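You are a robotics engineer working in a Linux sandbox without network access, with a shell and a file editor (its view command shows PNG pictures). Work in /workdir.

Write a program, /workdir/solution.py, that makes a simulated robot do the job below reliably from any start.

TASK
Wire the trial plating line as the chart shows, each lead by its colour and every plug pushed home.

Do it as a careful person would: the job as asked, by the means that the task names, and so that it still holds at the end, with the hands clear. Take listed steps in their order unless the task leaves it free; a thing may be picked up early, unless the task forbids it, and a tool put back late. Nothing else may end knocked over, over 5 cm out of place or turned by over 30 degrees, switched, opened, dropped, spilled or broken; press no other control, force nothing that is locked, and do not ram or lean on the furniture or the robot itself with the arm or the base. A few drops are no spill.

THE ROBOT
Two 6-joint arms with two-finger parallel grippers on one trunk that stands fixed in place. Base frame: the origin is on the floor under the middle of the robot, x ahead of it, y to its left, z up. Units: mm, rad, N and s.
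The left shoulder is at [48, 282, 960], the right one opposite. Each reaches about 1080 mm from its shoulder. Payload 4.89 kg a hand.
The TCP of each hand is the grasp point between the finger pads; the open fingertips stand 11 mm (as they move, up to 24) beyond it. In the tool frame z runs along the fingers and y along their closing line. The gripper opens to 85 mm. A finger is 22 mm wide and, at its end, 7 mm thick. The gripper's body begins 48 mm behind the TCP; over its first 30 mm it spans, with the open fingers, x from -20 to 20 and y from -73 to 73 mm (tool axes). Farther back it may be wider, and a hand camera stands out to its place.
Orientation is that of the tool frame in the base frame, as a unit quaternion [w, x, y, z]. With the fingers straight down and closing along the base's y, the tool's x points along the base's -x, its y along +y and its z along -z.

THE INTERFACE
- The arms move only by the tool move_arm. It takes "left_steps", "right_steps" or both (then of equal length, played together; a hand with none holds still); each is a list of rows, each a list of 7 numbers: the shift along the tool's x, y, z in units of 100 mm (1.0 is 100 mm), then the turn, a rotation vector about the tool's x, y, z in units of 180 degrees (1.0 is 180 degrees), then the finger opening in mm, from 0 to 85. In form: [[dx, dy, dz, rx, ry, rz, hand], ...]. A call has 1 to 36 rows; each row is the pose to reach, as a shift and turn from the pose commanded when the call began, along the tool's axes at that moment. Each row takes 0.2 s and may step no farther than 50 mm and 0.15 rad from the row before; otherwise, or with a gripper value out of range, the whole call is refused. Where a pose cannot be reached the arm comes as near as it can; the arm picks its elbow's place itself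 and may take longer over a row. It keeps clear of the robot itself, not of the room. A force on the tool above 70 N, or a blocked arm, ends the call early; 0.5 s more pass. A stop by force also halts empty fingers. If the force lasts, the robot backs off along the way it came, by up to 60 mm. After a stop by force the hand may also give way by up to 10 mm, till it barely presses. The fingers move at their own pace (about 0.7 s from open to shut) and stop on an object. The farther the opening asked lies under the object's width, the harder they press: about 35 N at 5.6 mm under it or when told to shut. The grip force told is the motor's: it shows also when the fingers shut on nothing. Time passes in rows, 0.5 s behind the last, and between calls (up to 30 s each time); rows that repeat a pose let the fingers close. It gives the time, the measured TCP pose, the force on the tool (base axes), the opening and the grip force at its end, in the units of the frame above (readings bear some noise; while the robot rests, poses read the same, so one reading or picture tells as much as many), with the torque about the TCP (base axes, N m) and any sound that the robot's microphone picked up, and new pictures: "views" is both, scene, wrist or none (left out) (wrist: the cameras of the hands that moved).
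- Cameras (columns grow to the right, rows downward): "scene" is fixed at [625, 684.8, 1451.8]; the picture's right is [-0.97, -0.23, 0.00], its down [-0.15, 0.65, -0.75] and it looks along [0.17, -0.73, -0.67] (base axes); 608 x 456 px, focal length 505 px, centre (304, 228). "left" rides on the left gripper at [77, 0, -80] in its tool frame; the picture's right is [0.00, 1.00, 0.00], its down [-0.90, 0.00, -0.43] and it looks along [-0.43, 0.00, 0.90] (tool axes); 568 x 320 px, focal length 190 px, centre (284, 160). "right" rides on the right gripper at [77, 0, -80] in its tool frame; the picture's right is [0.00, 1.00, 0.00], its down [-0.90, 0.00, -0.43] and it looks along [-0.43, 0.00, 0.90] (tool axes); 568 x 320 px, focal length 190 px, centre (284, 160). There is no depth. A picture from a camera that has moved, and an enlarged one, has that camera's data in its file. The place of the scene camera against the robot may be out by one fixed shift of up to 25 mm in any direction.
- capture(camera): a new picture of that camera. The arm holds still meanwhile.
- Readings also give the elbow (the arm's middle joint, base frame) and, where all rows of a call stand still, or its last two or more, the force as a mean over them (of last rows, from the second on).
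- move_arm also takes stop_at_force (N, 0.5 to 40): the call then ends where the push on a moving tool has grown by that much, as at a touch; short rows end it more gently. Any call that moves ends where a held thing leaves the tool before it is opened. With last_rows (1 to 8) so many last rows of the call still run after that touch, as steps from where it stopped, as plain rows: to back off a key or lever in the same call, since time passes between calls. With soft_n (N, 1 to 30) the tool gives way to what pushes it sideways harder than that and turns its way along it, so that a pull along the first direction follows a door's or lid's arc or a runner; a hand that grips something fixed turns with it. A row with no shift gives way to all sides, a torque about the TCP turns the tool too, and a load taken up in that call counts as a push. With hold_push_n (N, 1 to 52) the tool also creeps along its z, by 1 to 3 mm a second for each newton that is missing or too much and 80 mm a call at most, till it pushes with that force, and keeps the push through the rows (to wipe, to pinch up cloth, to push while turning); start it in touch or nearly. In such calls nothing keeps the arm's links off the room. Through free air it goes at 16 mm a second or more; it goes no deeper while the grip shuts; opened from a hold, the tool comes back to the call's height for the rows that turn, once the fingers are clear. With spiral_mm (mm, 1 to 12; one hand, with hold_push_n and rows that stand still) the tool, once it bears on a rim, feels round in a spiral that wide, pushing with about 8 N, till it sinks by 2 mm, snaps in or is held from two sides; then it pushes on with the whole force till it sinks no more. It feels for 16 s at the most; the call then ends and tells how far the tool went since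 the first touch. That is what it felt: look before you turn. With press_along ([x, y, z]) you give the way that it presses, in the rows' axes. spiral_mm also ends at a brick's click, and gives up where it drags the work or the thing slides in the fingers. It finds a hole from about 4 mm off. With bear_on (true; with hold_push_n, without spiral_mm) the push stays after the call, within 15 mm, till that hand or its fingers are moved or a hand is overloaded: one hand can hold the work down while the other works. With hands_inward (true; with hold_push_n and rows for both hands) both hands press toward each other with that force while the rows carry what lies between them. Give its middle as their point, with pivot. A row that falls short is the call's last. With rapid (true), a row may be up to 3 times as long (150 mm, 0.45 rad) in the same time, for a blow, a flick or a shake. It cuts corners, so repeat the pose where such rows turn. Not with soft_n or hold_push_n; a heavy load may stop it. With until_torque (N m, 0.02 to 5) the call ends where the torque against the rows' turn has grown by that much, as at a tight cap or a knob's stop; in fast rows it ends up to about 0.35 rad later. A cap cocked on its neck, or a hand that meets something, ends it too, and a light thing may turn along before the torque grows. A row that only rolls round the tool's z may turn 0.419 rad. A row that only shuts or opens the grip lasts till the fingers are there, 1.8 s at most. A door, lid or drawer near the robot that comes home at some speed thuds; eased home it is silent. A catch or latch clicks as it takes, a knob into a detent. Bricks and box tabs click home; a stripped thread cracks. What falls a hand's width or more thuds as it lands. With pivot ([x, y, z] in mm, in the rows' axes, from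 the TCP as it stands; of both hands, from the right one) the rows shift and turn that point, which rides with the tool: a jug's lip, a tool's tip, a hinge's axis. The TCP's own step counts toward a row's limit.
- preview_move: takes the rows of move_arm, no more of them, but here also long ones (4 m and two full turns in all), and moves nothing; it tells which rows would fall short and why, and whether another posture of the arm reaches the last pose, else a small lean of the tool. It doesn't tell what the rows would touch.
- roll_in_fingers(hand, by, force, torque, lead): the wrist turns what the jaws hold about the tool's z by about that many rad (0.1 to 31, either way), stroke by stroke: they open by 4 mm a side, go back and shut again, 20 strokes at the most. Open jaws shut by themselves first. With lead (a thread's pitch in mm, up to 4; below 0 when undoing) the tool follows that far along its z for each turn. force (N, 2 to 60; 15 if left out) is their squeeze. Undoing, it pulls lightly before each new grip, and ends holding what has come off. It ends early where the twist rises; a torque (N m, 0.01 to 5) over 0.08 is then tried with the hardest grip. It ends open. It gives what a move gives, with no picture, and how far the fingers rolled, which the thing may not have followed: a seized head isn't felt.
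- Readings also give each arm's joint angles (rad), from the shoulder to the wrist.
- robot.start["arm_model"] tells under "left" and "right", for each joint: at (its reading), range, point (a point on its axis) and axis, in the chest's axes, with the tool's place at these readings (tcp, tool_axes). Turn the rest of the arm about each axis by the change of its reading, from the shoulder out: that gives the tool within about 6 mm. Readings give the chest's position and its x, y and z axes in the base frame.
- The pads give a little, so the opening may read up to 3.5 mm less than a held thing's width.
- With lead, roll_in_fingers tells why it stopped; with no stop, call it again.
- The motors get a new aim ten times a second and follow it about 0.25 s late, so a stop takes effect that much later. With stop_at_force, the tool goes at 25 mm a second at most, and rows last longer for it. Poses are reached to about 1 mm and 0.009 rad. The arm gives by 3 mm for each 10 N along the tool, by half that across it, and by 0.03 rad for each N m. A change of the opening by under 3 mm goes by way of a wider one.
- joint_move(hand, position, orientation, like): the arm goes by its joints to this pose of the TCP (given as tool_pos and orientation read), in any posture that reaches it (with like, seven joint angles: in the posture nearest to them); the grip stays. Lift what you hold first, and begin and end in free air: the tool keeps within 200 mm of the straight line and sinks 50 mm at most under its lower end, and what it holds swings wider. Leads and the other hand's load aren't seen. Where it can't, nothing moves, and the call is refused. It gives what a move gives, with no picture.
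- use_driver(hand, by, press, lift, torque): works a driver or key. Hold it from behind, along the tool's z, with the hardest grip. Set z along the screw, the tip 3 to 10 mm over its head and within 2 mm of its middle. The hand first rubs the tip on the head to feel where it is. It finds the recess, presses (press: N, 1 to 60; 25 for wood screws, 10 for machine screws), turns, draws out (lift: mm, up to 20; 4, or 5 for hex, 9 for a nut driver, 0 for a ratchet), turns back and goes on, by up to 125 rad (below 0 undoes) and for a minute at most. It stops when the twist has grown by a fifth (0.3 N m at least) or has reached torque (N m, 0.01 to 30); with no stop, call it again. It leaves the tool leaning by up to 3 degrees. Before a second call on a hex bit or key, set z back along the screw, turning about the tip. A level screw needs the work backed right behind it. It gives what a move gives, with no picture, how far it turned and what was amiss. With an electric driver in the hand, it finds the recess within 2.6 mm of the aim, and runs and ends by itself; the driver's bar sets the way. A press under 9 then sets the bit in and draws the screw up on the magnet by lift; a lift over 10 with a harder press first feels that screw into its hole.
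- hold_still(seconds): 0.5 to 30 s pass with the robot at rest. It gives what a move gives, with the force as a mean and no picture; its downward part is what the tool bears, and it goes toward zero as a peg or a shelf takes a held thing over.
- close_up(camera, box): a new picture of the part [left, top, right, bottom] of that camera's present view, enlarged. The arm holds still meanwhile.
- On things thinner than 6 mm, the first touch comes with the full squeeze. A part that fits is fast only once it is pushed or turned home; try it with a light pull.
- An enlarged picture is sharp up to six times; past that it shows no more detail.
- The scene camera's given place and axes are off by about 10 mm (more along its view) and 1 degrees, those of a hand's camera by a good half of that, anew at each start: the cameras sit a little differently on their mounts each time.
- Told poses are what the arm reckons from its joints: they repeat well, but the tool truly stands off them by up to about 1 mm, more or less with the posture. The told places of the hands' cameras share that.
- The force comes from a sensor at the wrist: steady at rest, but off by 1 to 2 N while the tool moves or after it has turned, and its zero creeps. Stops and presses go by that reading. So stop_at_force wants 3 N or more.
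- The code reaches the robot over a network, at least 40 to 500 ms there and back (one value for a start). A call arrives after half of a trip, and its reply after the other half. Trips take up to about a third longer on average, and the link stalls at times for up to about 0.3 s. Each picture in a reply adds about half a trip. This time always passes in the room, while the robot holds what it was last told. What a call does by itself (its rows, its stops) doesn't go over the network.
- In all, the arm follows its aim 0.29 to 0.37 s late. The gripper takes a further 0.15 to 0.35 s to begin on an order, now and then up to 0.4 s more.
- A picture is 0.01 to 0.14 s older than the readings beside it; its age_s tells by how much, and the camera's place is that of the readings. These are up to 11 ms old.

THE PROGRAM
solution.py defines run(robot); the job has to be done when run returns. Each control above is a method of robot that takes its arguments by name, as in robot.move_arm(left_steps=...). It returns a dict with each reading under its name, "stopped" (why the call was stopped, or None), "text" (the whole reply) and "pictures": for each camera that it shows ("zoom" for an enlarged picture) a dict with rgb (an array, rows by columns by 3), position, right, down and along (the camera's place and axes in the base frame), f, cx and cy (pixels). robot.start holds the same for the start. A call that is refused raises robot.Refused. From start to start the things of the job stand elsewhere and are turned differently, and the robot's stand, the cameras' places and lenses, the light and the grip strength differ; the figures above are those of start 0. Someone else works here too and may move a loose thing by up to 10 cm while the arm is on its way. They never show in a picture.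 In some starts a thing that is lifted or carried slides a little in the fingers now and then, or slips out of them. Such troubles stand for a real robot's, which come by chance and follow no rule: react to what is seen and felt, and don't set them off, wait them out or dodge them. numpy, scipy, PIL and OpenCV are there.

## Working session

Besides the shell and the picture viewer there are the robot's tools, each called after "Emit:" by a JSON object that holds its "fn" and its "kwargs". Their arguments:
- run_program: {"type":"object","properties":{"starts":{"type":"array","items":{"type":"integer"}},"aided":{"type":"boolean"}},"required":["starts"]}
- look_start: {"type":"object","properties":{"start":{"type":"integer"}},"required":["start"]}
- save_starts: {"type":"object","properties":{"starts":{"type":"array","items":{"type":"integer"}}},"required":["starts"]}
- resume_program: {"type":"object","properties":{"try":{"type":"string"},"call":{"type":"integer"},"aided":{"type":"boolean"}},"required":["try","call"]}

Start 0 reads:
clock: 0.0
left_tool_pos: [502.6, 248.1, 1126.9]
left_orientation: [0.0, 0.0, 1.0, 0.0]
left_ft_force: [0.0, 0.0, 0.0]
left_wrist_torque: [0.0, 0.0, 0.0]
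left_finger_gap: 85.3
left_grasp_force: 0.0
left_joint angles: [0.084, -0.086, 0.0, 1.693, 1.609, 1.571, 0.084]
left_elbow: [23.0, 416.1, 1382.9]
right_tool_pos: [511.2, -230.1, 1147.3]
right_orientation: [0.0, 0.0, 1.0, 0.0]
right_ft_force: [0.0, 0.0, 0.0]
right_wrist_torque: [0.0, 0.0, 0.0]
right_finger_gap: 85.3
right_grasp_force: 0.0
right_joint angles: [0.12, -0.049, 0.0, 1.607, 1.557, 1.571, 0.122]
right_elbow: [37.9, -416.2, 1384.0]
chest position: [0.1, -0.2, 959.9]
chest axes: [[1.0, 0.0, 0.0], [0.0, 1.0, 0.0], [0.0, 0.0, 1.0]]
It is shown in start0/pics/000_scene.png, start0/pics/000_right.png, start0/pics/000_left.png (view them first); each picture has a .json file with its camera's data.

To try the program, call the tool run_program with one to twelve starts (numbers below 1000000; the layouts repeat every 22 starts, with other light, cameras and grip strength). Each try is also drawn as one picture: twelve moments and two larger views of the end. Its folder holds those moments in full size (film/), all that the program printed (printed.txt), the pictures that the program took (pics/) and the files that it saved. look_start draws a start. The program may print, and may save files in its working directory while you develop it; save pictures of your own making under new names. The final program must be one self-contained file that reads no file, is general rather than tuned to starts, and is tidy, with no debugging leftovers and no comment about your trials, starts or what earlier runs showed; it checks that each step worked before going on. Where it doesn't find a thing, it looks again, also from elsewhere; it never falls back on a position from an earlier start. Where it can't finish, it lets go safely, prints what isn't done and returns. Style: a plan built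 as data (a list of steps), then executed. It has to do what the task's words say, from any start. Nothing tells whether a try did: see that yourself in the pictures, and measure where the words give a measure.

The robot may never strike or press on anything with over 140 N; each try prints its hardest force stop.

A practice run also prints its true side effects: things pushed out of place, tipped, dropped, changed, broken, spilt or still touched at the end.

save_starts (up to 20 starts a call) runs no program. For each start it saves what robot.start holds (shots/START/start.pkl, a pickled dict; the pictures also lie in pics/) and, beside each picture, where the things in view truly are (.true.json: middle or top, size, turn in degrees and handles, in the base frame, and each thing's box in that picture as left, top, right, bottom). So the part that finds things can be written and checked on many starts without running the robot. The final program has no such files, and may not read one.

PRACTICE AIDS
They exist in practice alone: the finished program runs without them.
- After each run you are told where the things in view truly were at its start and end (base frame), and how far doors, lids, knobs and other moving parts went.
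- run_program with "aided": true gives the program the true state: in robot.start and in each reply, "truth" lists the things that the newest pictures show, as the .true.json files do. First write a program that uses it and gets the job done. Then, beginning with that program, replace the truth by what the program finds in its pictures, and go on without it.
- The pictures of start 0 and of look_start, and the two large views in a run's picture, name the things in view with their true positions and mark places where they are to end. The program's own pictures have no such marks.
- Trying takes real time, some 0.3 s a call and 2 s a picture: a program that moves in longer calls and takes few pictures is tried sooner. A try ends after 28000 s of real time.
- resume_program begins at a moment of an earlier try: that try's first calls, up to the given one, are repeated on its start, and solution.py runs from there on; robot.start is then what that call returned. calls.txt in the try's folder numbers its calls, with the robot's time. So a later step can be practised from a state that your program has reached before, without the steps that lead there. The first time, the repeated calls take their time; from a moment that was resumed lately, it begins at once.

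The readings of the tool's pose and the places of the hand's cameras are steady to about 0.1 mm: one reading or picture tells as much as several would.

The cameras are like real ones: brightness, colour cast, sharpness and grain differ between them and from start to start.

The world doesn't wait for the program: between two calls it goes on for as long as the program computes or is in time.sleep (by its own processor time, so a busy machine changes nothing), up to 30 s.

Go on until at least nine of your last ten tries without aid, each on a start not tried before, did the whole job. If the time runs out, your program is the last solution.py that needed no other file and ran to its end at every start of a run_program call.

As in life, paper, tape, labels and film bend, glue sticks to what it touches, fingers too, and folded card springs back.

```bash
cd /workdir; ls -laR . | head -50; cat start0/pics/*.json; nproc; free -g; python3 -c "import cv2, numpy, scipy; print(cv2.__version__, numpy.__version__, scipy.__version__)"
```

```text
.:
total 16
drwxr-xr-x  4 agent agent 4096 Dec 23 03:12 .
drwxr-xr-x 22 root  root  4096 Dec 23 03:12 ..
drwxr-xr-x  2 agent agent 4096 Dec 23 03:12 pics
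drwxr-xr-x  3 agent agent 4096 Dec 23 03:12 start0

./pics:
total 8
drwxr-xr-x 2 agent agent 4096 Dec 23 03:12 .
drwxr-xr-x 4 agent agent 4096 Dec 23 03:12 ..

./start0:
total 12
drwxr-xr-x 3 agent agent 4096 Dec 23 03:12 .
drwxr-xr-x 4 agent agent 4096 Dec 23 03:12 ..
drwxr-xr-x 2 agent agent 4096 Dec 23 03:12 pics

./start0/pics:
total 964
drwxr-xr-x 2 agent agent   4096 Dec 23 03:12 .
drwxr-xr-x 3 agent agent   4096 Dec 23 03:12 ..
-rw-r--r-- 1 agent agent    193 Jan  1  1970 000_left.json
-rw-r--r-- 1 agent agent 261615 Jan  1  1970 000_left.png
-rw-r--r-- 1 agent agent    193 Jan  1  1970 000_right.json
-rw-r--r-- 1 agent agent 263133 Jan  1  1970 000_right.png
-rw-r--r-- 1 agent agent    194 Jan  1  1970 000_scene.json
-rw-r--r-- 1 agent agent 437152 Jan  1  1970 000_scene.png
{"position": [425.3, 248.6, 1207.0], "right": [0.0008, 1.0, 0.0016], "down": [0.9022, -0.0015, 0.4313], "along": [0.4313, 0.0011, -0.9022], "f": 189.7, "cx": 284.0, "cy": 160.0, "age_s": 0.034}{"position": [432.5, -230.6, 1226.9], "right": [0.001, 1.0, 0.0018], "down": [0.9028, -0.0016, 0.4299], "along": [0.4299, 0.0011, -0.9028], "f": 189.7, "cx": 284.0, "cy": 160.0, "age_s": 0.044}{"position": [625.0, 684.8, 1451.8], "right": [-0.9725, -0.233, 0.0], "down": [-0.1549, 0.6467, -0.7469], "along": [0.174, -0.7263, -0.665], "f": 505.2, "cx": 304.0, "cy": 228.0, "age_s": 0.046}2
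               total        used        free      shared  buff/cache   available
Mem:               3           0           3           0           0           3
Swap:              0           0           0
4.12.0 2.3.5 1.16.1
```

View /workdir/start0/pics/000_scene.png

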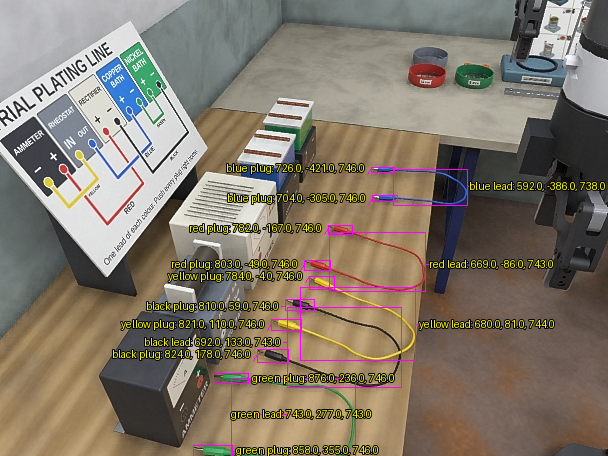

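View /workdir/start0/pics/000_right.png

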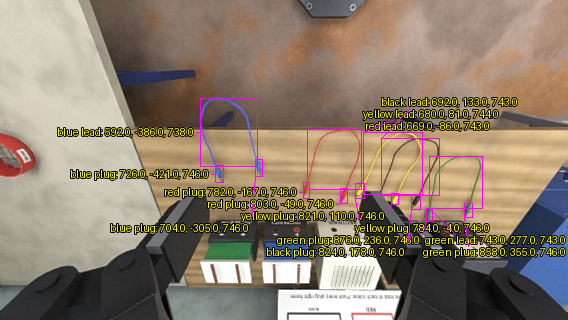

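View /workdir/start0/pics/000_left.png

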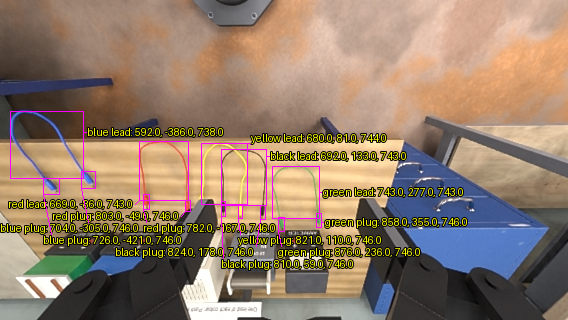

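Emit:
{"fn": "save_starts", "kwargs": {"starts": [0,1,2,3,4,5,6,7,8,9,10,11]}}

```text
shots/0: start.pkl, pics/000_scene.true.json, pics/000_right.true.json, pics/000_left.true.json
shots/1: start.pkl, pics/000_scene.true.json, pics/000_right.true.json, pics/000_left.true.json
shots/2: start.pkl, pics/000_scene.true.json, pics/000_right.true.json, pics/000_left.true.json
shots/3: start.pkl, pics/000_scene.true.json, pics/000_right.true.json, pics/000_left.true.json
shots/4: start.pkl, pics/000_scene.true.json, pics/000_right.true.json, pics/000_left.true.json
shots/5: start.pkl, pics/000_scene.true.json, pics/000_right.true.json, pics/000_left.true.json
shots/6: start.pkl, pics/000_scene.true.json, pics/000_right.true.json, pics/000_left.true.json
shots/7: start.pkl, pics/000_scene.true.json, pics/000_right.true.json, pics/000_left.true.json
shots/8: start.pkl, pics/000_scene.true.json, pics/000_right.true.json, pics/000_left.true.json
shots/9: start.pkl, pics/000_scene.true.json, pics/000_right.true.json, pics/000_left.true.json
shots/10: start.pkl, pics/000_scene.true.json, pics/000_right.true.json, pics/000_left.true.json
shots/11: start.pkl, pics/000_scene.true.json, pics/000_right.true.json, pics/000_left.true.json
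```

```bash
cd /workdir; ls -R shots/0; python3 -c "
import pickle, json, numpy as np
s=pickle.load(open('shots/0/start.pkl','rb'))
for k,v in s.items():
    if k=='pictures':
        for c,p in v.items(): print(c,{a:(b if a!='rgb' else b.shape) for a,b in p.items()})
    else: print(k, ':', v)
"; cat shots/0/pics/000_scene.true.json; echo; cat shots/0/pics/000_right.true.json
```

```text
shots/0:
pics
start.pkl

shots/0/pics:
000_left.json
000_left.png
000_left.true.json
000_right.json
000_right.png
000_right.true.json
000_scene.json
000_scene.png
000_scene.true.json
stopped : None
text : clock: 0.0
left_tool_pos: [502.6, 248.1, 1126.9]
left_orientation: [0.0, 0.0, 1.0, 0.0]
left_ft_force: [0.0, 0.0, 0.0]
left_wrist_torque: [0.0, 0.0, 0.0]
left_finger_gap: 85.3
left_grasp_force: 0.0
left_joint angles: [0.084, -0.086, 0.0, 1.693, 1.609, 1.571, 0.084]
left_elbow: [23.0, 416.1, 1382.9]
right_tool_pos: [511.2, -230.1, 1147.3]
right_orientation: [0.0, 0.0, 1.0, 0.0]
right_ft_force: [0.0, 0.0, 0.0]
right_wrist_torque: [0.0, 0.0, 0.0]
right_finger_gap: 85.3
right_grasp_force: 0.0
right_joint angles: [0.12, -0.049, 0.0, 1.607, 1.557, 1.571, 0.122]
right_elbow: [37.9, -416.2, 1384.0]
chest position: [0.1, -0.2, 959.9]
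chest axes: [[1.0, 0.0, 0.0], [0.0, 1.0, 0.0], [0.0, 0.0, 1.0]]
clock : 0.0
left_tool_pos : [502.6, 248.1, 1126.9]
left_orientation : [0.0, 0.0, 1.0, 0.0]
left_ft_force : [0.0, 0.0, 0.0]
left_wrist_torque : [0.0, 0.0, 0.0]
left_finger_gap : 85.3
left_grasp_force : 0.0
left_joint angles : [0.084, -0.086, 0.0, 1.693, 1.609, 1.571, 0.084]
left_elbow : [23.0, 416.1, 1382.9]
right_tool_pos : [511.2, -230.1, 1147.3]
right_orientation : [0.0, 0.0, 1.0, 0.0]
right_ft_force : [0.0, 0.0, 0.0]
right_wrist_torque : [0.0, 0.0, 0.0]
right_finger_gap : 85.3
right_grasp_force : 0.0
right_joint angles : [0.12, -0.049, 0.0, 1.607, 1.557, 1.571, 0.122]
right_elbow : [37.9, -416.2, 1384.0]
chest position : [0.1, -0.2, 959.9]
chest axes : [[1.0, 0.0, 0.0], [0.0, 1.0, 0.0], [0.0, 0.0, 1.0]]
scene {'position': array([ 625. ,  684.8, 1451.8]), 'right': array([-0.9725, -0.233 ,  0.    ]), 'down': array([-0.1549,  0.6467, -0.7469]), 'along': array([ 0.174 , -0.7263, -0.665 ]), 'f': 505.2, 'cx': 304.0, 'cy': 228.0, 'age_s': 0.046, 'rgb': (456, 608, 3)}
right {'position': array([ 432.5, -230.6, 1226.9]), 'right': array([0.001 , 1.    , 0.0018]), 'down': array([ 0.9028, -0.0016,  0.4299]), 'along': array([ 0.4299,  0.0011, -0.9028]), 'f': 189.7, 'cx': 284.0, 'cy': 160.0, 'age_s': 0.044, 'rgb': (320, 568, 3)}
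left {'position': array([ 425.3,  248.6, 1207. ]), 'right': array([8.0e-04, 1.0e+00, 1.6e-03]), 'down': array([ 0.9022, -0.0015,  0.4313]), 'along': array([ 0.4313,  0.0011, -0.9022]), 'f': 189.7, 'cx': 284.0, 'cy': 160.0, 'age_s': 0.034, 'rgb': (320, 568, 3)}
arm_model : {'left': {'at': [0.08412, -0.08535, 0.0, 1.69314, 1.60867, 1.57097, 0.0836], 'range': [[-2.96706, 2.96706], [-1.65806, 1.95477], [0.0, 0.0], [0.03491, 2.86234], [-1.15192, 4.76475], [-2.96706, 2.96706], [-3.05433, 3.05433]], 'point': [[60.0, 420.0, 0.0], [48.4, 282.5, 0.0], [48.4, 282.5, 0.0], [23.3, 416.1, 423.5], [413.6, 383.2, 409.0], [403.0, 256.6, 409.0], [502.7, 248.2, 309.1]], 'axis': [[0.0, 0.0, -1.0], [0.084, 0.9965, 0.0], [0.0, 0.0, 0.0], [0.084, 0.9965, 0.0], [-0.084, -0.9965, 0.0], [0.9965, -0.084, 0.0008], [-0.0009, -0.0001, 1.0]], 'slides': [False, False, False, False, False, False, False], 'tcp': [502.8, 248.2, 167.0], 'tool_axes': [[-1.0, 0.0005, -0.0009], [0.0005, 1.0, 0.0001], [0.0009, 0.0001, -1.0]]}, 'right': {'at': [0.12113, -0.04957, 0.0, 1.6078, 1.55736, 1.57045, 0.12165], 'range': [[-2.96706, 2.96706], [-1.65806, 1.95477], [0.0, 0.0], [0.03491, 2.86234], [-1.15192, 4.76475], [-2.96706, 2.96706], [-3.05433, 3.05433]], 'point': [[60.0, -420.0, 0.0], [43.3, -283.0, 0.0], [43.3, -283.0, 0.0], [38.2, -415.6, 424.5], [427.3, -368.2, 429.4], [412.0, -242.2, 429.4], [511.2, -230.1, 329.3]], 'axis': [[0.0, 0.0, 1.0], [-0.1208, 0.9927, 0.0], [0.0, 0.0, 0.0], [-0.1208, 0.9927, 0.0], [0.1208, -0.9927, 0.0], [-0.9927, -0.1208, 0.0008], [-0.0008, 0.0002, -1.0]], 'slides': [False, False, False, False, False, False, False], 'tcp': [511.1, -230.0, 187.3], 'tool_axes': [[-1.0, 0.0005, 0.0008], [0.0005, 1.0, 0.0002], [-0.0008, 0.0002, -1.0]]}}
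{"time_s": 0.0, "things": [{"name": "red lead", "centre": [669.0, -86.0, 743.0], "corners": [[615.0, -37.0, 742.0], [609.0, -124.0, 742.0], [756.0, -163.0, 746.0], [778.0, -45.0, 746.0]], "top_z": 746.0, "box": [329, 232, 425, 291]}, {"name": "red plug", "centre": [803.0, -49.0, 746.0], "size": [13.0, 13.0, 56.0], "yaw": -100.0, "tilt": 90, "foot_top_z": [740.0, 753.0], "box": [304, 260, 330, 270]}, {"name": "red plug", "centre": [782.0, -167.0, 746.0], "size": [13.0, 13.0, 56.0], "yaw": -100.0, "tilt": 90, "foot_top_z": [740.0, 753.0], "box": [328, 225, 352, 234]}, {"name": "yellow lead", "centre": [680.0, 81.0, 744.0], "corners": [[641.0, 135.0, 745.0], [603.0, 66.0, 743.0], [759.0, 4.0, 746.0], [796.0, 113.0, 746.0]], "top_z": 746.0, "box": [300, 287, 415, 360]}, {"name": "yellow plug", "centre": [821.0, 110.0, 746.0], "size": [13.0, 13.0, 56.0], "yaw": -97.0, "tilt": 90, "foot_top_z": [740.0, 753.0], "box": [271, 319, 301, 330]}, {"name": "yellow plug", "centre": [784.0, -4.0, 746.0], "size": [13.0, 13.0, 56.0], "yaw": -107.0, "tilt": 90, "foot_top_z": [739.0, 754.0], "box": [309, 276, 334, 289]}, {"name": "blue lead", "centre": [592.0, -386.0, 738.0], "corners": [[679.0, -310.0, 746.0], [535.0, -350.0, 731.0], [534.0, -433.0, 730.0], [700.0, -426.0, 746.0]], "top_z": 746.0, "box": [393, 169, 467, 205]}, {"name": "blue plug", "centre": [704.0, -305.0, 746.0], "size": [13.0, 13.0, 56.0], "yaw": -80.0, "tilt": 90, "foot_top_z": [739.0, 753.0], "box": [372, 195, 397, 201]}, {"name": "blue plug", "centre": [726.0, -421.0, 746.0], "size": [13.0, 13.0, 56.0], "yaw": -80.0, "tilt": 90, "foot_top_z": [739.0, 754.0], "box": [371, 167, 394, 172]}, {"name": "green lead", "centre": [743.0, 277.0, 743.0], "corners": [[832.0, 351.0, 746.0], [677.0, 310.0, 742.0], [694.0, 223.0, 742.0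], [850.0, 232.0, 746.0]], "top_z": 746.0, "box": [231, 378, 355, 456]}, {"name": "green plug", "centre": [858.0, 355.0, 746.0], "size": [13.0, 13.0, 56.0], "yaw": -81.0, "tilt": 90, "foot_top_z": [740.0, 753.0], "box": [193, 445, 232, 456]}, {"name": "green plug", "centre": [876.0, 236.0, 746.0], "size": [13.0, 13.0, 56.0], "yaw": -81.0, "tilt": 90, "foot_top_z": [740.0, 753.0], "box": [213, 373, 248, 383]}, {"name": "black lead", "centre": [692.0, 133.0, 743.0], "corners": [[638.0, 183.0, 742.0], [631.0, 95.0, 742.0], [784.0, 62.0, 746.0], [799.0, 181.0, 746.0]], "top_z": 746.0, "box": [287, 307, 401, 387]}, {"name": "black plug", "centre": [824.0, 178.0, 746.0], "size": [13.0, 13.0, 56.0], "yaw": -97.0, "tilt": 90, "foot_top_z": [740.0, 753.0], "box": [257, 349, 288, 362]}, {"name": "black plug", "centre": [810.0, 59.0, 746.0], "size": [13.0, 13.0, 56.0], "yaw": -97.0, "tilt": 90, "foot_top_z": [740.0, 753.0], "box": [285, 299, 314, 310]}]}
{"time_s": 0.0, "things": [{"name": "red lead", "centre": [669.0, -86.0, 743.0], "corners": [[615.0, -37.0, 742.0], [609.0, -124.0, 742.0], [756.0, -163.0, 746.0], [778.0, -45.0, 746.0]], "top_z": 746.0, "box": [307, 129, 361, 189]}, {"name": "red plug", "centre": [803.0, -49.0, 746.0], "size": [13.0, 13.0, 56.0], "yaw": -100.0, "tilt": 90, "foot_top_z": [740.0, 753.0], "box": [340, 188, 347, 203]}, {"name": "red plug", "centre": [782.0, -167.0, 746.0], "size": [13.0, 13.0, 56.0], "yaw": -100.0, "tilt": 90, "foot_top_z": [740.0, 753.0], "box": [303, 182, 309, 198]}, {"name": "yellow lead", "centre": [680.0, 81.0, 744.0], "corners": [[641.0, 135.0, 745.0], [603.0, 66.0, 743.0], [759.0, 4.0, 746.0], [796.0, 113.0, 746.0]], "top_z": 746.0, "box": [363, 132, 422, 194]}, {"name": "yellow plug", "centre": [821.0, 110.0, 746.0], "size": [13.0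, 13.0, 56.0], "yaw": -97.0, "tilt": 90, "foot_top_z": [740.0, 753.0], "box": [391, 193, 398, 204]}, {"name": "yellow plug", "centre": [784.0, -4.0, 746.0], "size": [13.0, 13.0, 56.0], "yaw": -107.0, "tilt": 90, "foot_top_z": [739.0, 754.0], "box": [355, 183, 364, 198]}, {"name": "blue lead", "centre": [592.0, -386.0, 738.0], "corners": [[679.0, -310.0, 746.0], [535.0, -350.0, 731.0], [534.0, -433.0, 730.0], [700.0, -426.0, 746.0]], "top_z": 746.0, "box": [200, 98, 257, 166]}, {"name": "blue plug", "centre": [704.0, -305.0, 746.0], "size": [13.0, 13.0, 56.0], "yaw": -80.0, "tilt": 90, "foot_top_z": [739.0, 753.0], "box": [255, 159, 262, 176]}, {"name": "blue plug", "centre": [726.0, -421.0, 746.0], "size": [13.0, 13.0, 56.0], "yaw": -80.0, "tilt": 90, "foot_top_z": [739.0, 754.0], "box": [215, 165, 223, 182]}, {"name": "green lead", "centre": [743.0, 277.0, 743.0], "corners": [[832.0, 351.0, 746.0], [677.0, 310.0, 742.0], [694.0, 223.0, 742.0], [850.0, 232.0, 746.0]], "top_z": 746.0, "box": [429, 156, 482, 208]}, {"name": "green plug", "centre": [858.0, 355.0, 746.0], "size": [13.0, 13.0, 56.0], "yaw": -81.0, "tilt": 90, "foot_top_z": [740.0, 753.0], "box": [464, 203, 472, 217]}, {"name": "green plug", "centre": [876.0, 236.0, 746.0], "size": [13.0, 13.0, 56.0], "yaw": -81.0, "tilt": 90, "foot_top_z": [740.0, 753.0], "box": [426, 208, 432, 221]}, {"name": "black lead", "centre": [692.0, 133.0, 743.0], "corners": [[638.0, 183.0, 742.0], [631.0, 95.0, 742.0], [784.0, 62.0, 746.0], [799.0, 181.0, 746.0]], "top_z": 746.0, "box": [381, 138, 439, 195]}, {"name": "black plug", "centre": [824.0, 178.0, 746.0], "size": [13.0, 13.0, 56.0], "yaw": -97.0, "tilt": 90, "foot_top_z": [740.0, 753.0], "box": [411, 194, 420, 209]}, {"name": "black plug", "centre": [810.0, 59.0, 746.0], "size":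 [13.0, 13.0, 56.0], "yaw": -97.0, "tilt": 90, "foot_top_z": [740.0, 753.0]}]}
```

```bash
cd /workdir; mkdir -p v; python3 -c "
import pickle, numpy as np, cv2
ims=[pickle.load(open(f'shots/{i}/start.pkl','rb'))['pictures']['scene']['rgb'] for i in range(12)]
for k in range(2):
    m=np.vstack([np.hstack(ims[k*6+r*3:k*6+r*3+3]) for r in range(2)])
    cv2.imwrite(f'v/m{k}.png',m[...,::-1])
"
```

```text
(no output)
```

View /workdir/v/m0.png

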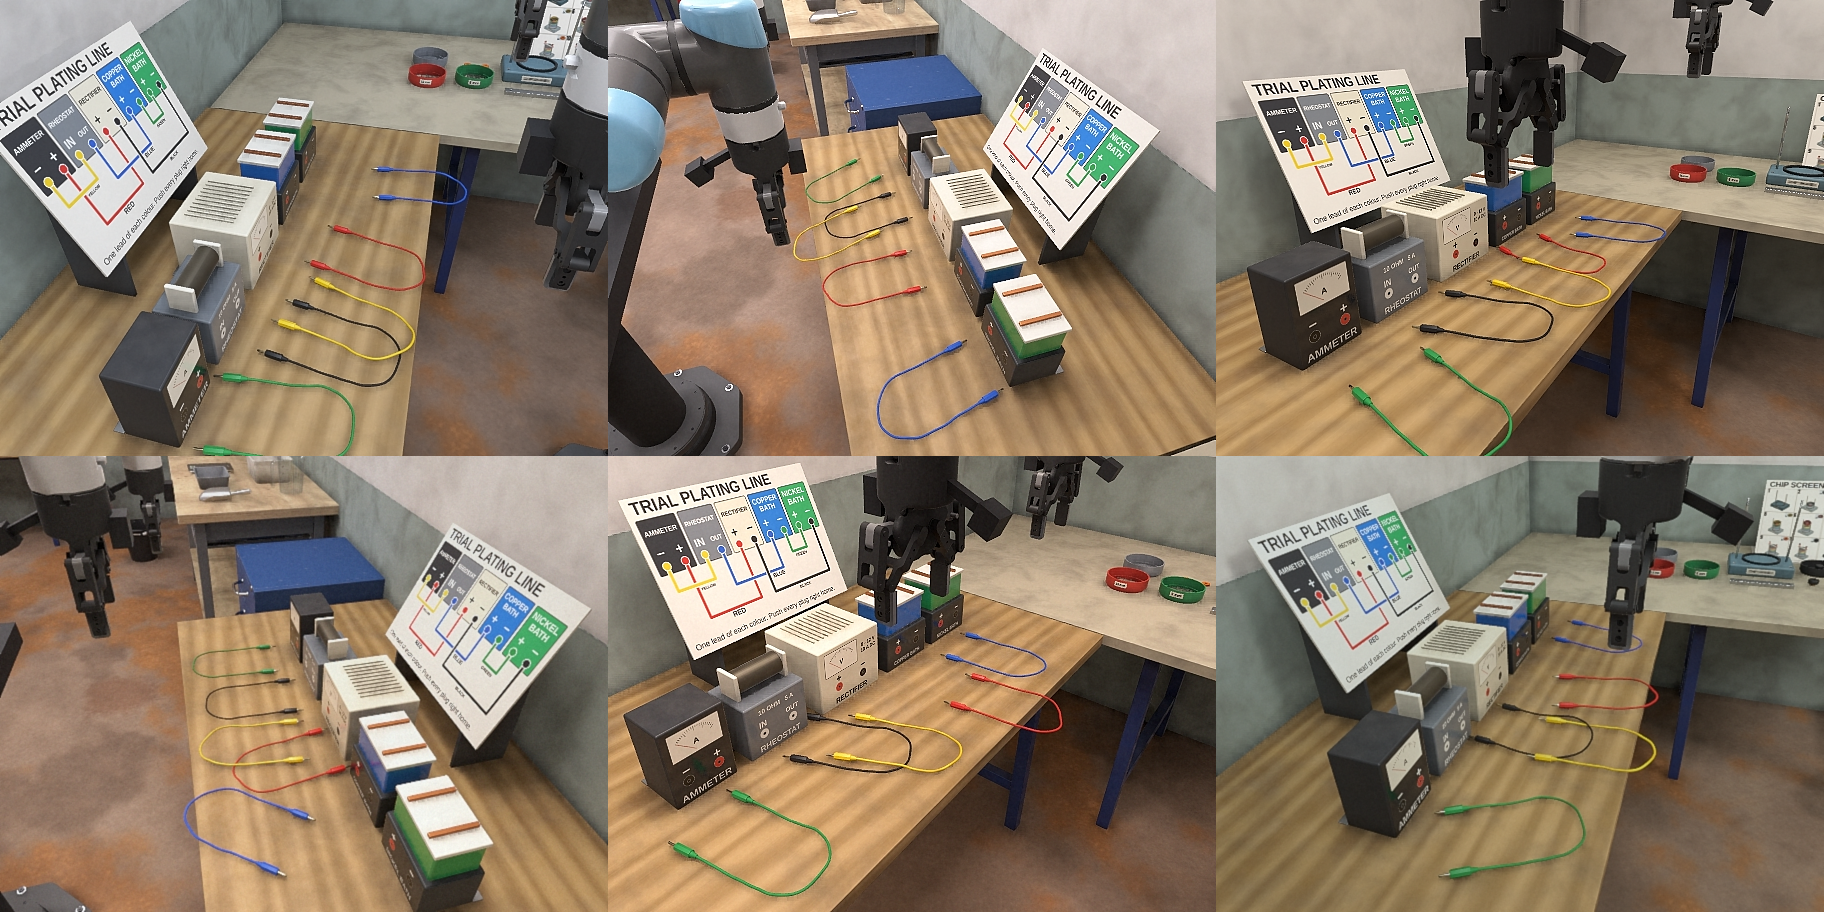

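View /workdir/v/m1.png

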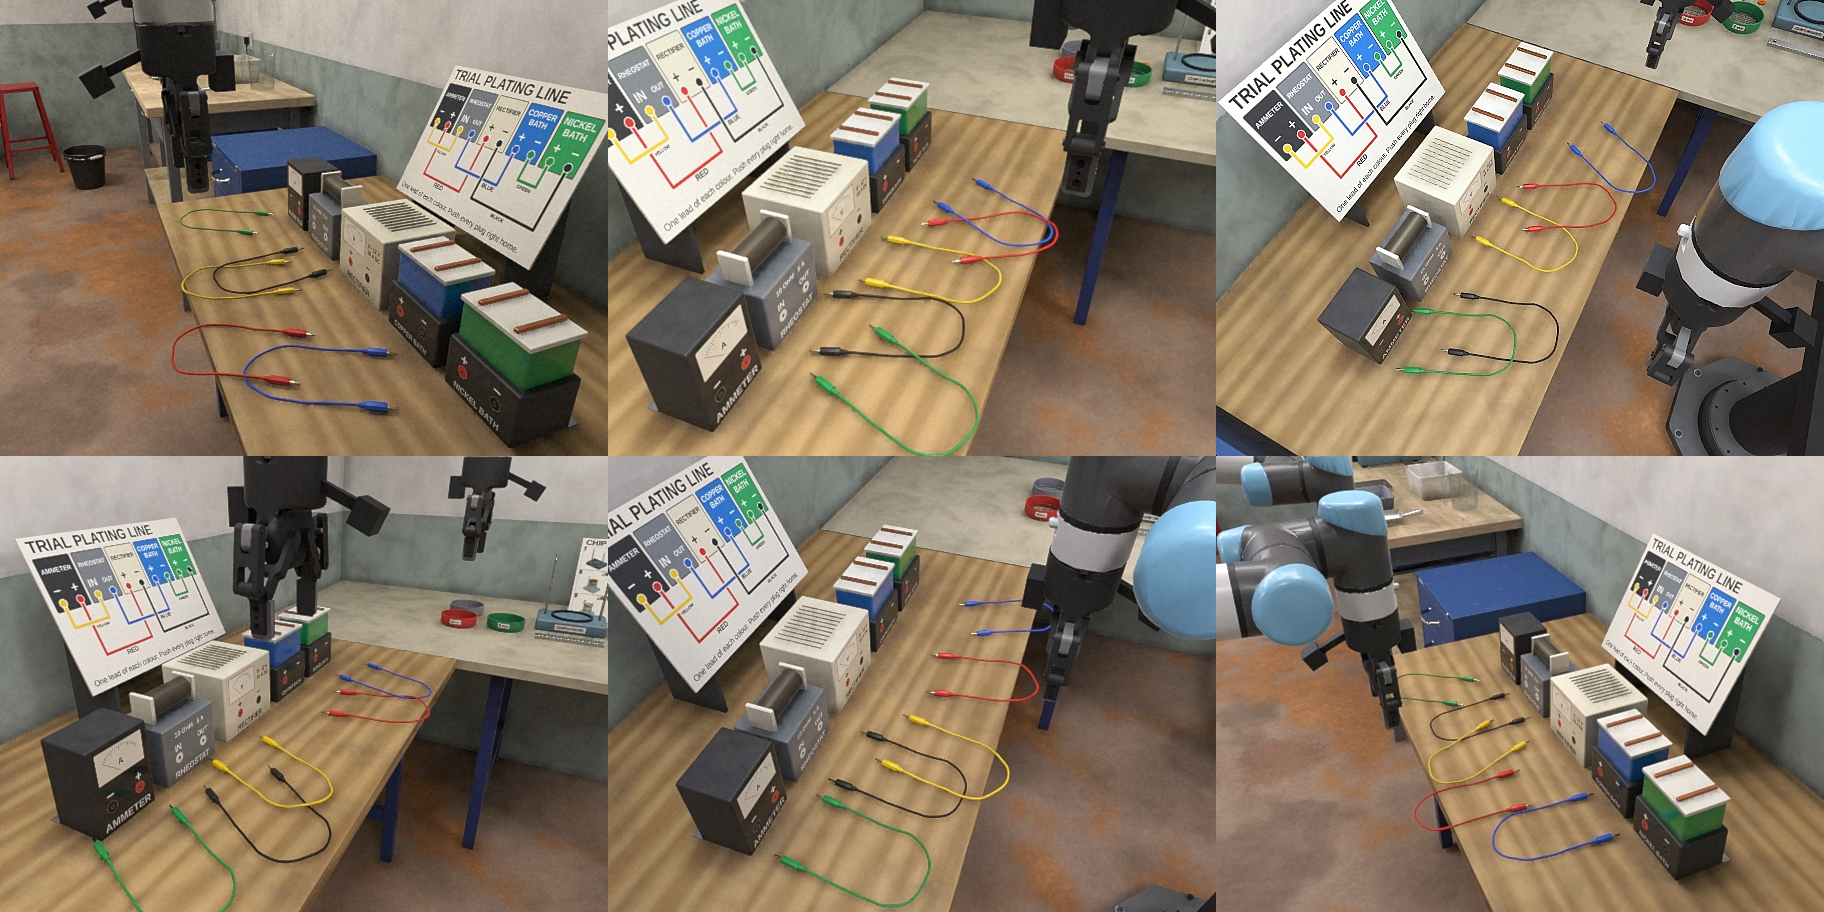

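Emit:
{"fn": "save_starts", "kwargs": {"starts": [12,13,14,15,16,17,18,19,20,21,22,23]}}

```text
shots/12: start.pkl, pics/000_scene.true.json, pics/000_right.true.json, pics/000_left.true.json
shots/13: start.pkl, pics/000_scene.true.json, pics/000_right.true.json, pics/000_left.true.json
shots/14: start.pkl, pics/000_scene.true.json, pics/000_right.true.json, pics/000_left.true.json
shots/15: start.pkl, pics/000_scene.true.json, pics/000_right.true.json, pics/000_left.true.json
shots/16: start.pkl, pics/000_scene.true.json, pics/000_right.true.json, pics/000_left.true.json
shots/17: start.pkl, pics/000_scene.true.json, pics/000_right.true.json, pics/000_left.true.json
shots/18: start.pkl, pics/000_scene.true.json, pics/000_right.true.json, pics/000_left.true.json
shots/19: start.pkl, pics/000_scene.true.json, pics/000_right.true.json, pics/000_left.true.json
shots/20: start.pkl, pics/000_scene.true.json, pics/000_right.true.json, pics/000_left.true.json
shots/21: start.pkl, pics/000_scene.true.json, pics/000_right.true.json, pics/000_left.true.json
shots/22: start.pkl, pics/000_scene.true.json, pics/000_right.true.json, pics/000_left.true.json
shots/23: start.pkl, pics/000_scene.true.json, pics/000_right.true.json, pics/000_left.true.json
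```

```bash
cd /workdir; python3 -c "
import pickle, numpy as np, cv2, json
ims=[pickle.load(open(f'shots/{i}/start.pkl','rb'))['pictures']['scene']['rgb'] for i in range(12,24)]
for k in range(2):
    m=np.vstack([np.hstack(ims[k*6+r*3:k*6+r*3+3]) for r in range(2)])
    cv2.imwrite(f'v/m{k+2}.png',m[...,::-1])
for i in range(24):
    d={}
    for c in ('scene','left','right'):
        for t in json.load(open(f'shots/{i}/pics/000_{c}.true.json'))['things']:
            d[(t['name'],tuple(t['centre']))]=t
    print(i, ' '.join(f\"{n[:3]}{[int(x) for x in c]}{int(t['yaw']+90)}\" for (n,c),t in d.items() if 'plug' in n), set(n for n,c in d if 'plug' not in n and 'lead' not in n))
"
```

```text
0 red[803, -49, 746]-10 red[782, -167, 746]-10 yel[821, 110, 746]-7 yel[784, -4, 746]-17 blu[704, -305, 746]10 blu[726, -421, 746]10 gre[858, 355, 746]9 gre[876, 236, 746]9 bla[824, 178, 746]-7 bla[810, 59, 746]-7 set()
1 red[800, -67, 746]0 red[800, -187, 746]0 yel[714, 135, 747]19 yel[751, 22, 746]18 blu[838, -350, 746]13 blu[864, -467, 746]13 gre[757, 365, 746]26 gre[810, 257, 746]26 bla[820, 170, 746]8 bla[837, 51, 746]8 set()
2 red[877, -144, 746]-21 red[834, -255, 746]-21 yel[800, -2, 746]1 yel[802, -122, 746]1 blu[763, -315, 746]18 blu[800, -429, 746]18 gre[790, 358, 746]-12 gre[764, 241, 746]-12 bla[816, 189, 746]19 bla[855, 75, 746]19 set()
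3 red[873, -26, 746]7 red[886, -145, 746]7 yel[828, 19, 746]-9 yel[810, -99, 746]-9 blu[784, -236, 746]-39 blu[708, -329, 746]-39 gre[831, 345, 746]-7 gre[817, 226, 746]-7 bla[848, 176, 746]-5 bla[837, 56, 746]-5 set()
4 red[715, -144, 746]11 red[738, -260, 746]11 yel[790, 114, 746]28 yel[839, 5, 746]24 blu[829, -295, 746]10 blu[851, -413, 746]10 gre[830, 403, 746]11 gre[852, 285, 746]11 bla[846, 166, 746]25 bla[915, 66, 746]26 set()
5 red[753, -160, 746]16 red[786, -275, 746]16 yel[749, 18, 746]7 yel[763, -101, 746]7 blu[848, -460, 746]-8 blu[831, -579, 746]-8 gre[787, 290, 746]31 gre[848, 186, 746]31 bla[877, 2, 746]-5 bla[867, -118, 746]-5 set()
6 red[744, -89, 746]-33 red[678, -189, 747]-33 yel[796, 161, 746]-14 yel[773, 45, 746]-11 blu[845, -183, 746]-30 blu[785, -288, 746]-30 gre[847, 429, 746]-37 gre[775, 332, 746]-37 bla[841, 205, 746]-1 bla[860, 87, 746]8 set()
7 red[702, -129, 746]32 red[792, -212, 747]35 yel[831, -17, 746]5 yel[842, -136, 746]5 blu[794, -268, 747]-27 blu[745, -376, 746]-25 gre[808, 195, 746]-19 gre[769, 81, 747]-19 bla[830, 142, 746]19 bla[868, 28, 746]19 set()
8 red[770, 3, 747]31 red[832, -100, 746]31 yel[862, 82, 746]-2 yel[858, -38, 746]-2 blu[777, -258, 746]-26 blu[725, -366, 746]-26 gre[847, 395, 746]23 gre[894, 284, 746]23 bla[788, 327, 746]18 bla[826, 213, 746]18 set()
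9 red[766, -160, 746]14 red[786, -274, 746]20 yel[869, 123, 746]-18 yel[833, 9, 746]-18 blu[822, -354, 746]-13 blu[786, -464, 746]-16 gre[891, 376, 746]-23 gre[844, 266, 746]-23 bla[829, 201, 746]-29 bla[764, 99, 746]-29 set()
10 red[734, -76, 746]13 red[760, -192, 746]13 yel[768, 129, 746]-9 yel[757, 10, 746]-7 blu[699, -301, 746]29 blu[756, -405, 746]29 gre[845, 353, 746]-5 gre[834, 233, 746]-5 bla[829, 195, 746]-4 bla[820, 76, 746]-4 set()
11 red[749, -75, 746]0 red[732, -181, 746]-7 yel[767, 113, 747]22 yel[811, 1, 746]18 blu[856, -205, 746]-5 blu[845, -325, 746]-5 gre[803, 325, 746]-40 gre[726, 232, 746]-40 bla[844, 214, 746]2 bla[848, 93, 746]2 set()
12 red[815, -27, 746]6 red[791, -148, 746]5 yel[746, 27, 746]29 yel[804, -77, 746]29 blu[844, -206, 746]-2 blu[840, -326, 746]-2 gre[729, 259, 747]19 gre[768, 146, 746]19 bla[855, 280, 746]-6 bla[841, 160, 746]-6 set()
13 red[798, -139, 746]9 red[817, -257, 746]9 yel[745, 94, 746]24 yel[794, -16, 746]24 blu[803, -363, 746]16 blu[837, -478, 746]16 gre[912, 406, 746]-29 gre[854, 301, 746]-29 bla[879, 205, 746]-22 bla[836, 94, 746]-21 set()
14 red[719, -128, 746]8 red[737, -246, 746]4 yel[916, 59, 746]-25 yel[865, -51, 746]-24 blu[776, -198, 746]-8 blu[758, -316, 746]-9 gre[905, 401, 746]-29 gre[846, 296, 746]-29 bla[816, 202, 746]9 bla[830, 84, 747]10 set()
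15 red[853, -29, 747]-4 red[841, -149, 746]-6 yel[748, 51, 747]-8 yel[740, -68, 747]-4 blu[760, -323, 746]-14 blu[730, -438, 746]-14 gre[912, 228, 746]-19 gre[873, 114, 746]-19 bla[800, 135, 746]32 bla[863, 32, 746]32 set()
16 red[743, -85, 746]-17 red[710, -174, 746]-20 yel[743, 117, 746]16 yel[768, 3, 746]13 blu[739, -313, 746]31 blu[800, -416, 746]31 gre[709, 277, 746]23 gre[757, 168, 746]23 bla[845, 108, 746]8 bla[862, -11, 746]9 set()
17 red[853, -139, 746]-11 red[830, -257, 746]-11 yel[737, 100, 746]16 yel[769, -15, 746]16 blu[710, -336, 746]32 blu[773, -438, 746]32 gre[856, 390, 746]4 gre[864, 270, 746]4 bla[851, 98, 746]-4 bla[842, -22, 746]-4 set()
18 red[820, -28, 746]-7 red[795, -145, 746]-5 yel[761, 21, 746]3 yel[740, -91, 746]4 blu[750, -297, 746]-10 blu[731, -414, 746]-10 gre[927, 403, 746]-32 gre[863, 302, 746]-32 bla[824, 209, 746]-30 bla[764, 105, 746]-30 set()
19 red[795, -32, 746]12 red[820, -149, 746]12 yel[867, 129, 746]-14 yel[813, 19, 746]-9 blu[781, -335, 746]25 blu[831, -444, 746]25 gre[799, 245, 746]-5 gre[789, 126, 746]-4 bla[842, 174, 746]-5 bla[832, 54, 746]-10 set()
20 red[705, -186, 746]12 red[731, -302, 747]12 yel[826, 78, 746]3 yel[832, -42, 746]3 blu[841, -350, 746]-30 blu[781, -455, 746]-30 gre[807, 299, 746]-8 gre[790, 181, 746]-8 bla[801, 135, 746]17 bla[839, 20, 746]15 set()
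21 red[719, -124, 746]-4 red[710, -242, 746]-4 yel[731, 100, 746]22 yel[776, -11, 746]23 blu[738, -297, 746]15 blu[770, -412, 746]15 gre[817, 382, 746]18 gre[855, 268, 746]18 bla[787, 169, 746]23 bla[833, 58, 746]23 set()
22 red[803, -49, 746]-10 red[782, -167, 746]-10 yel[821, 110, 746]-7 yel[784, -4, 746]-17 blu[704, -305, 746]10 blu[726, -421, 746]10 gre[858, 355, 746]9 gre[876, 236, 746]9 bla[824, 178, 746]-7 bla[810, 59, 746]-7 set()
23 red[800, -67, 746]0 red[800, -187, 746]0 yel[714, 135, 747]19 yel[751, 22, 746]18 blu[838, -350, 746]13 blu[864, -467, 746]13 gre[757, 365, 746]26 gre[810, 257, 746]26 bla[820, 170, 746]8 bla[837, 51, 746]8 set()
```

View /workdir/v/m2.png

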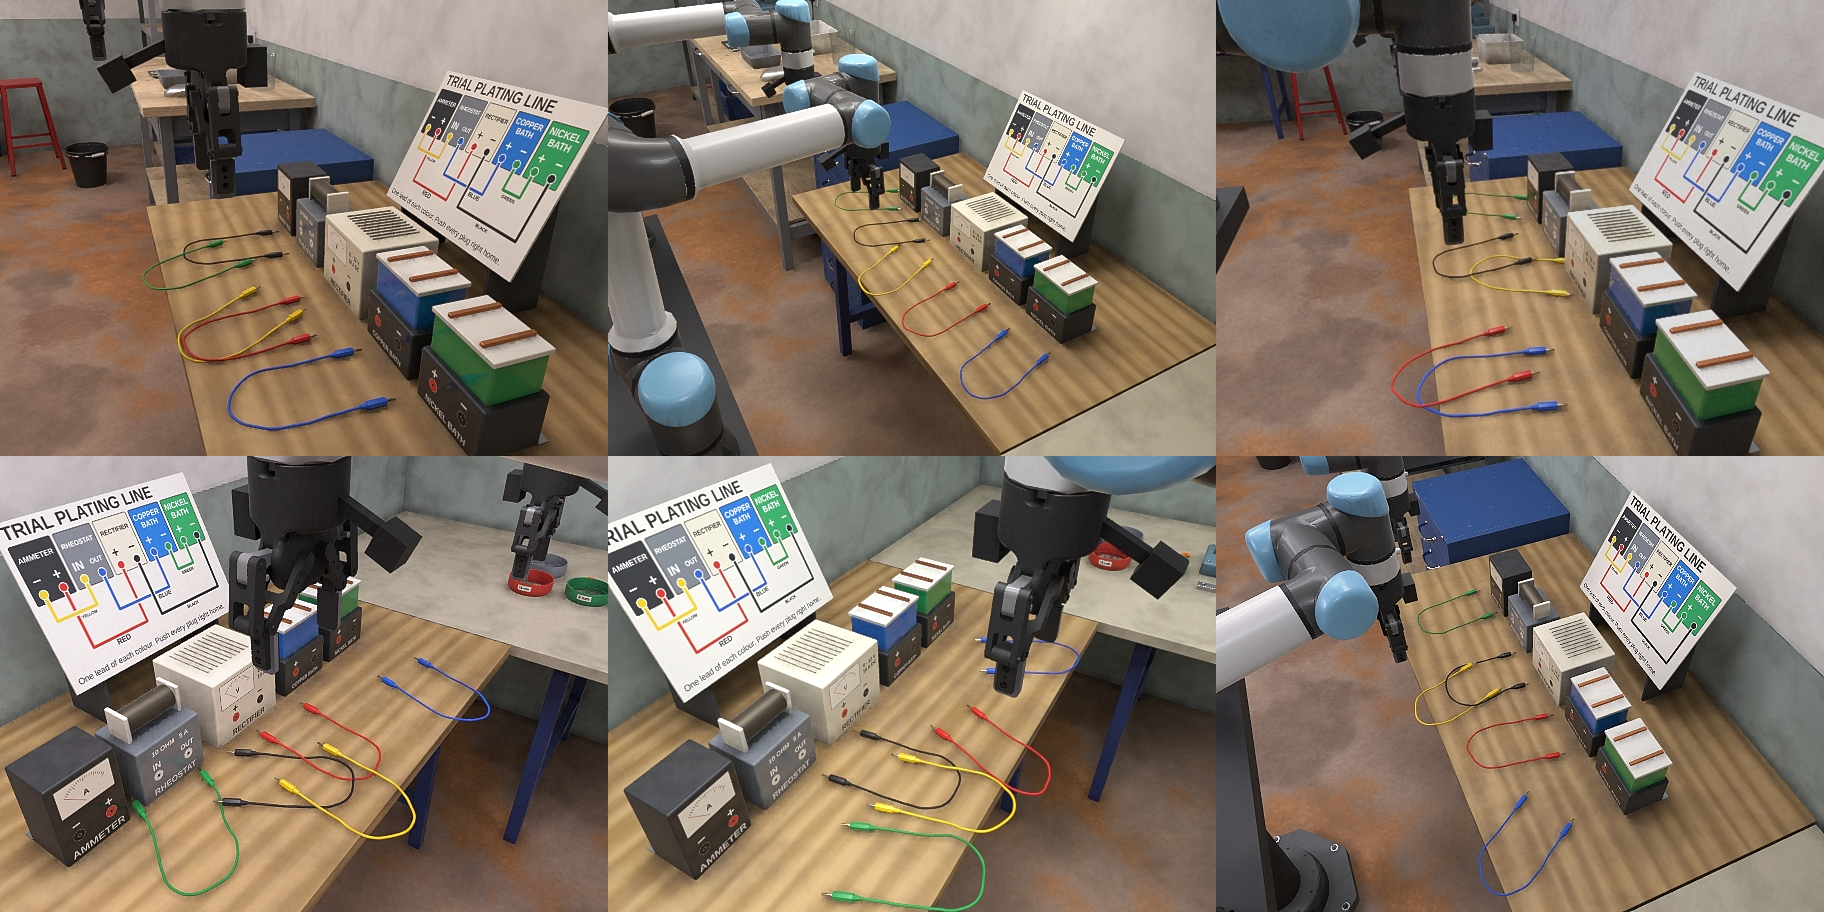

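View /workdir/v/m3.png

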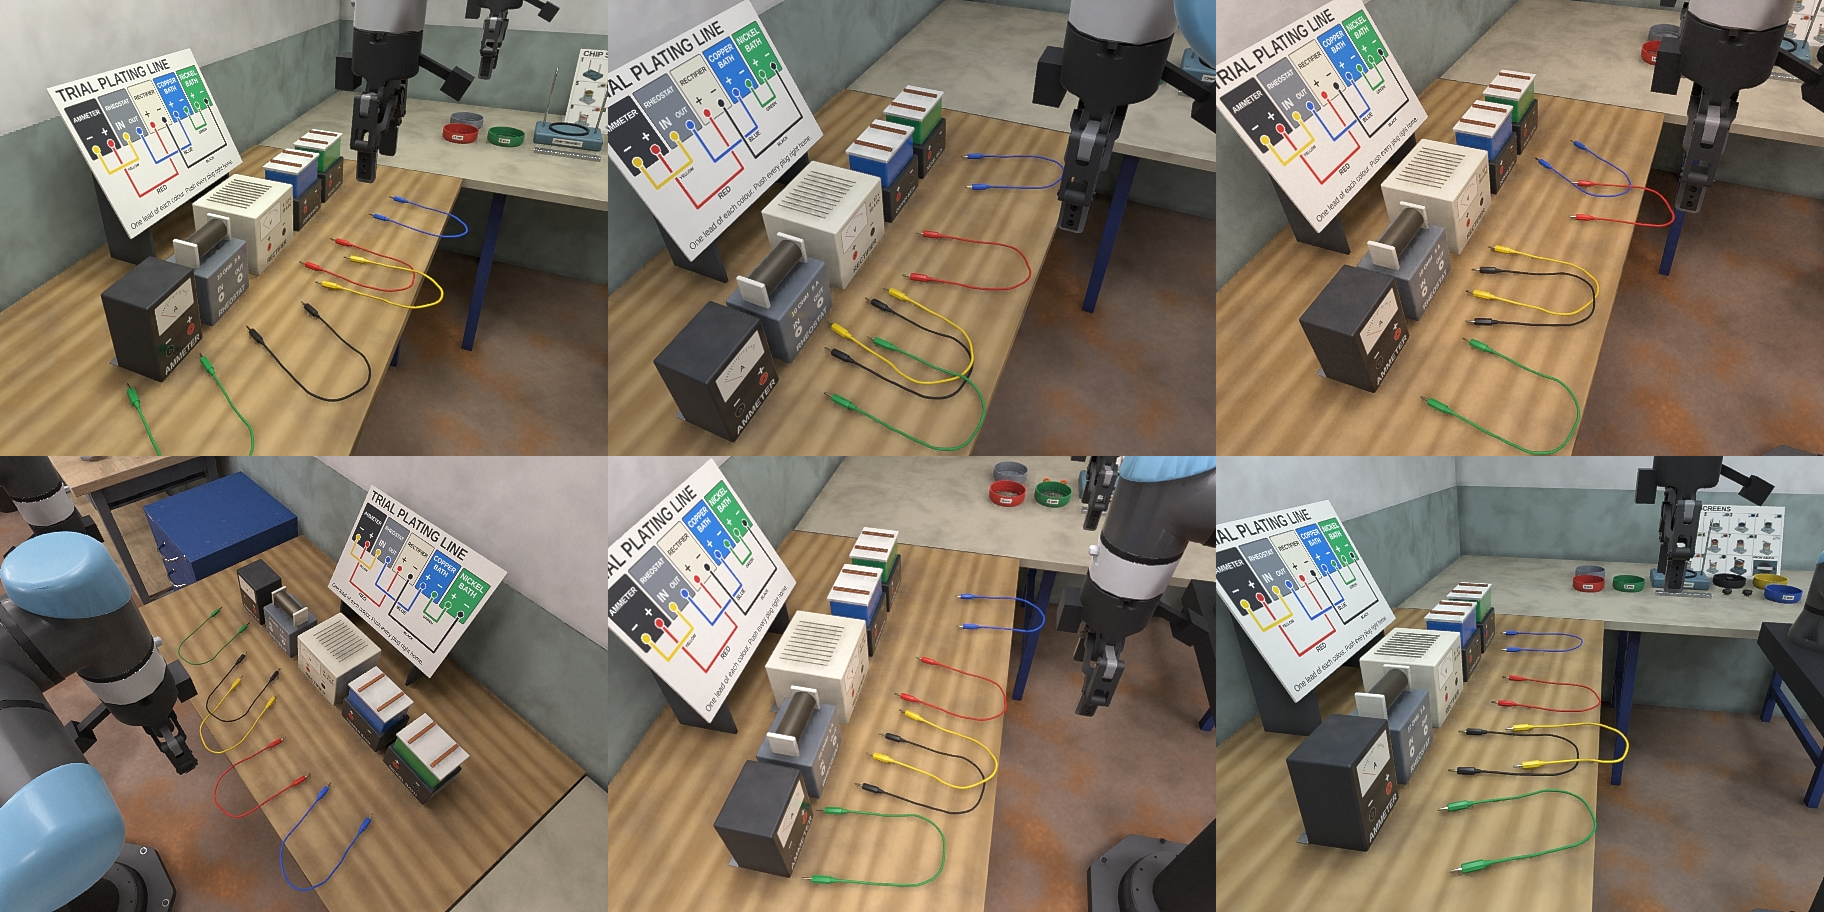

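```bash
cd /workdir; cat > base.py <<'EOF'
import pickle, time
import numpy as np, cv2
from scipy.spatial.transform import Rotation as Rot

def quat_R(q): return Rot.from_quat([q[1],q[2],q[3],q[0]]).as_matrix()
def toolR(yaw, tilt):
    return Rot.from_euler('z',yaw,degrees=True).as_matrix() @ Rot.from_euler('y',180-tilt,degrees=True).as_matrix()
CAM=np.array([77.,0,-80])
class B:
    def __init__(s,robot):
        s.r=robot; s.st=robot.start; s.log=[]
    def pose(s,h): return np.array(s.st[h+'_tool_pos'],float), quat_R(s.st[h+'_orientation'])
    def move(s,h,p,R,gap,step=45,**kw):
        p0,R0=s.pose(h)
        d=R0.T@(np.array(p)-p0); w=Rot.from_matrix(R0.T@R).as_rotvec()
        n=int(max(1,np.ceil(np.linalg.norm(d)/step),np.ceil(np.linalg.norm(w)/0.14)))
        rows=[[*(d*k/n/100),*(w*k/n/np.pi),gap] for k in range(1,n+1)]
        s.st=s.r.move_arm(**{h+'_steps':[[float(x) for x in r] for r in rows]},**kw)
        return s.st
    def keep(s,tag,st):
        s.log.append((tag,st)); return st
    def cap(s,c,tag=''): return s.keep(tag,s.r.capture(camera=c))
    def zoom(s,c,box,tag=''): return s.keep(tag,s.r.close_up(camera=c,box=box))
    def save(s): pickle.dump(s.log,open('log.pkl','wb'))
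EOF
cat base.py > solution.py; cat >> solution.py <<'EOF'
def run(robot):
    import os
    print(os.getcwd(), os.listdir('.'))
    b=B(robot)
    for h,ys in (('left',(300,150,0)),('right',(-330,-180,-30))):
        home=b.pose(h)
        for y in ys:
            R=toolR(0,20)
            t=time.time()
            st=b.move(h,np.array([700,y,930])-R@CAM,R,85)
            print(st['text'], time.time()-t)
            b.cap(h,f'{h}{y}')
            st=b.zoom(h,[184,110,384,260],f'{h}{y}z')
            print(st['text'],{k:(v if k!='rgb' else v.shape) for k,v in st['pictures']['zoom'].items()}, time.time()-t)
        b.move(h,*home,85)
    b.save()
EOF
```

```text
(no output)
```

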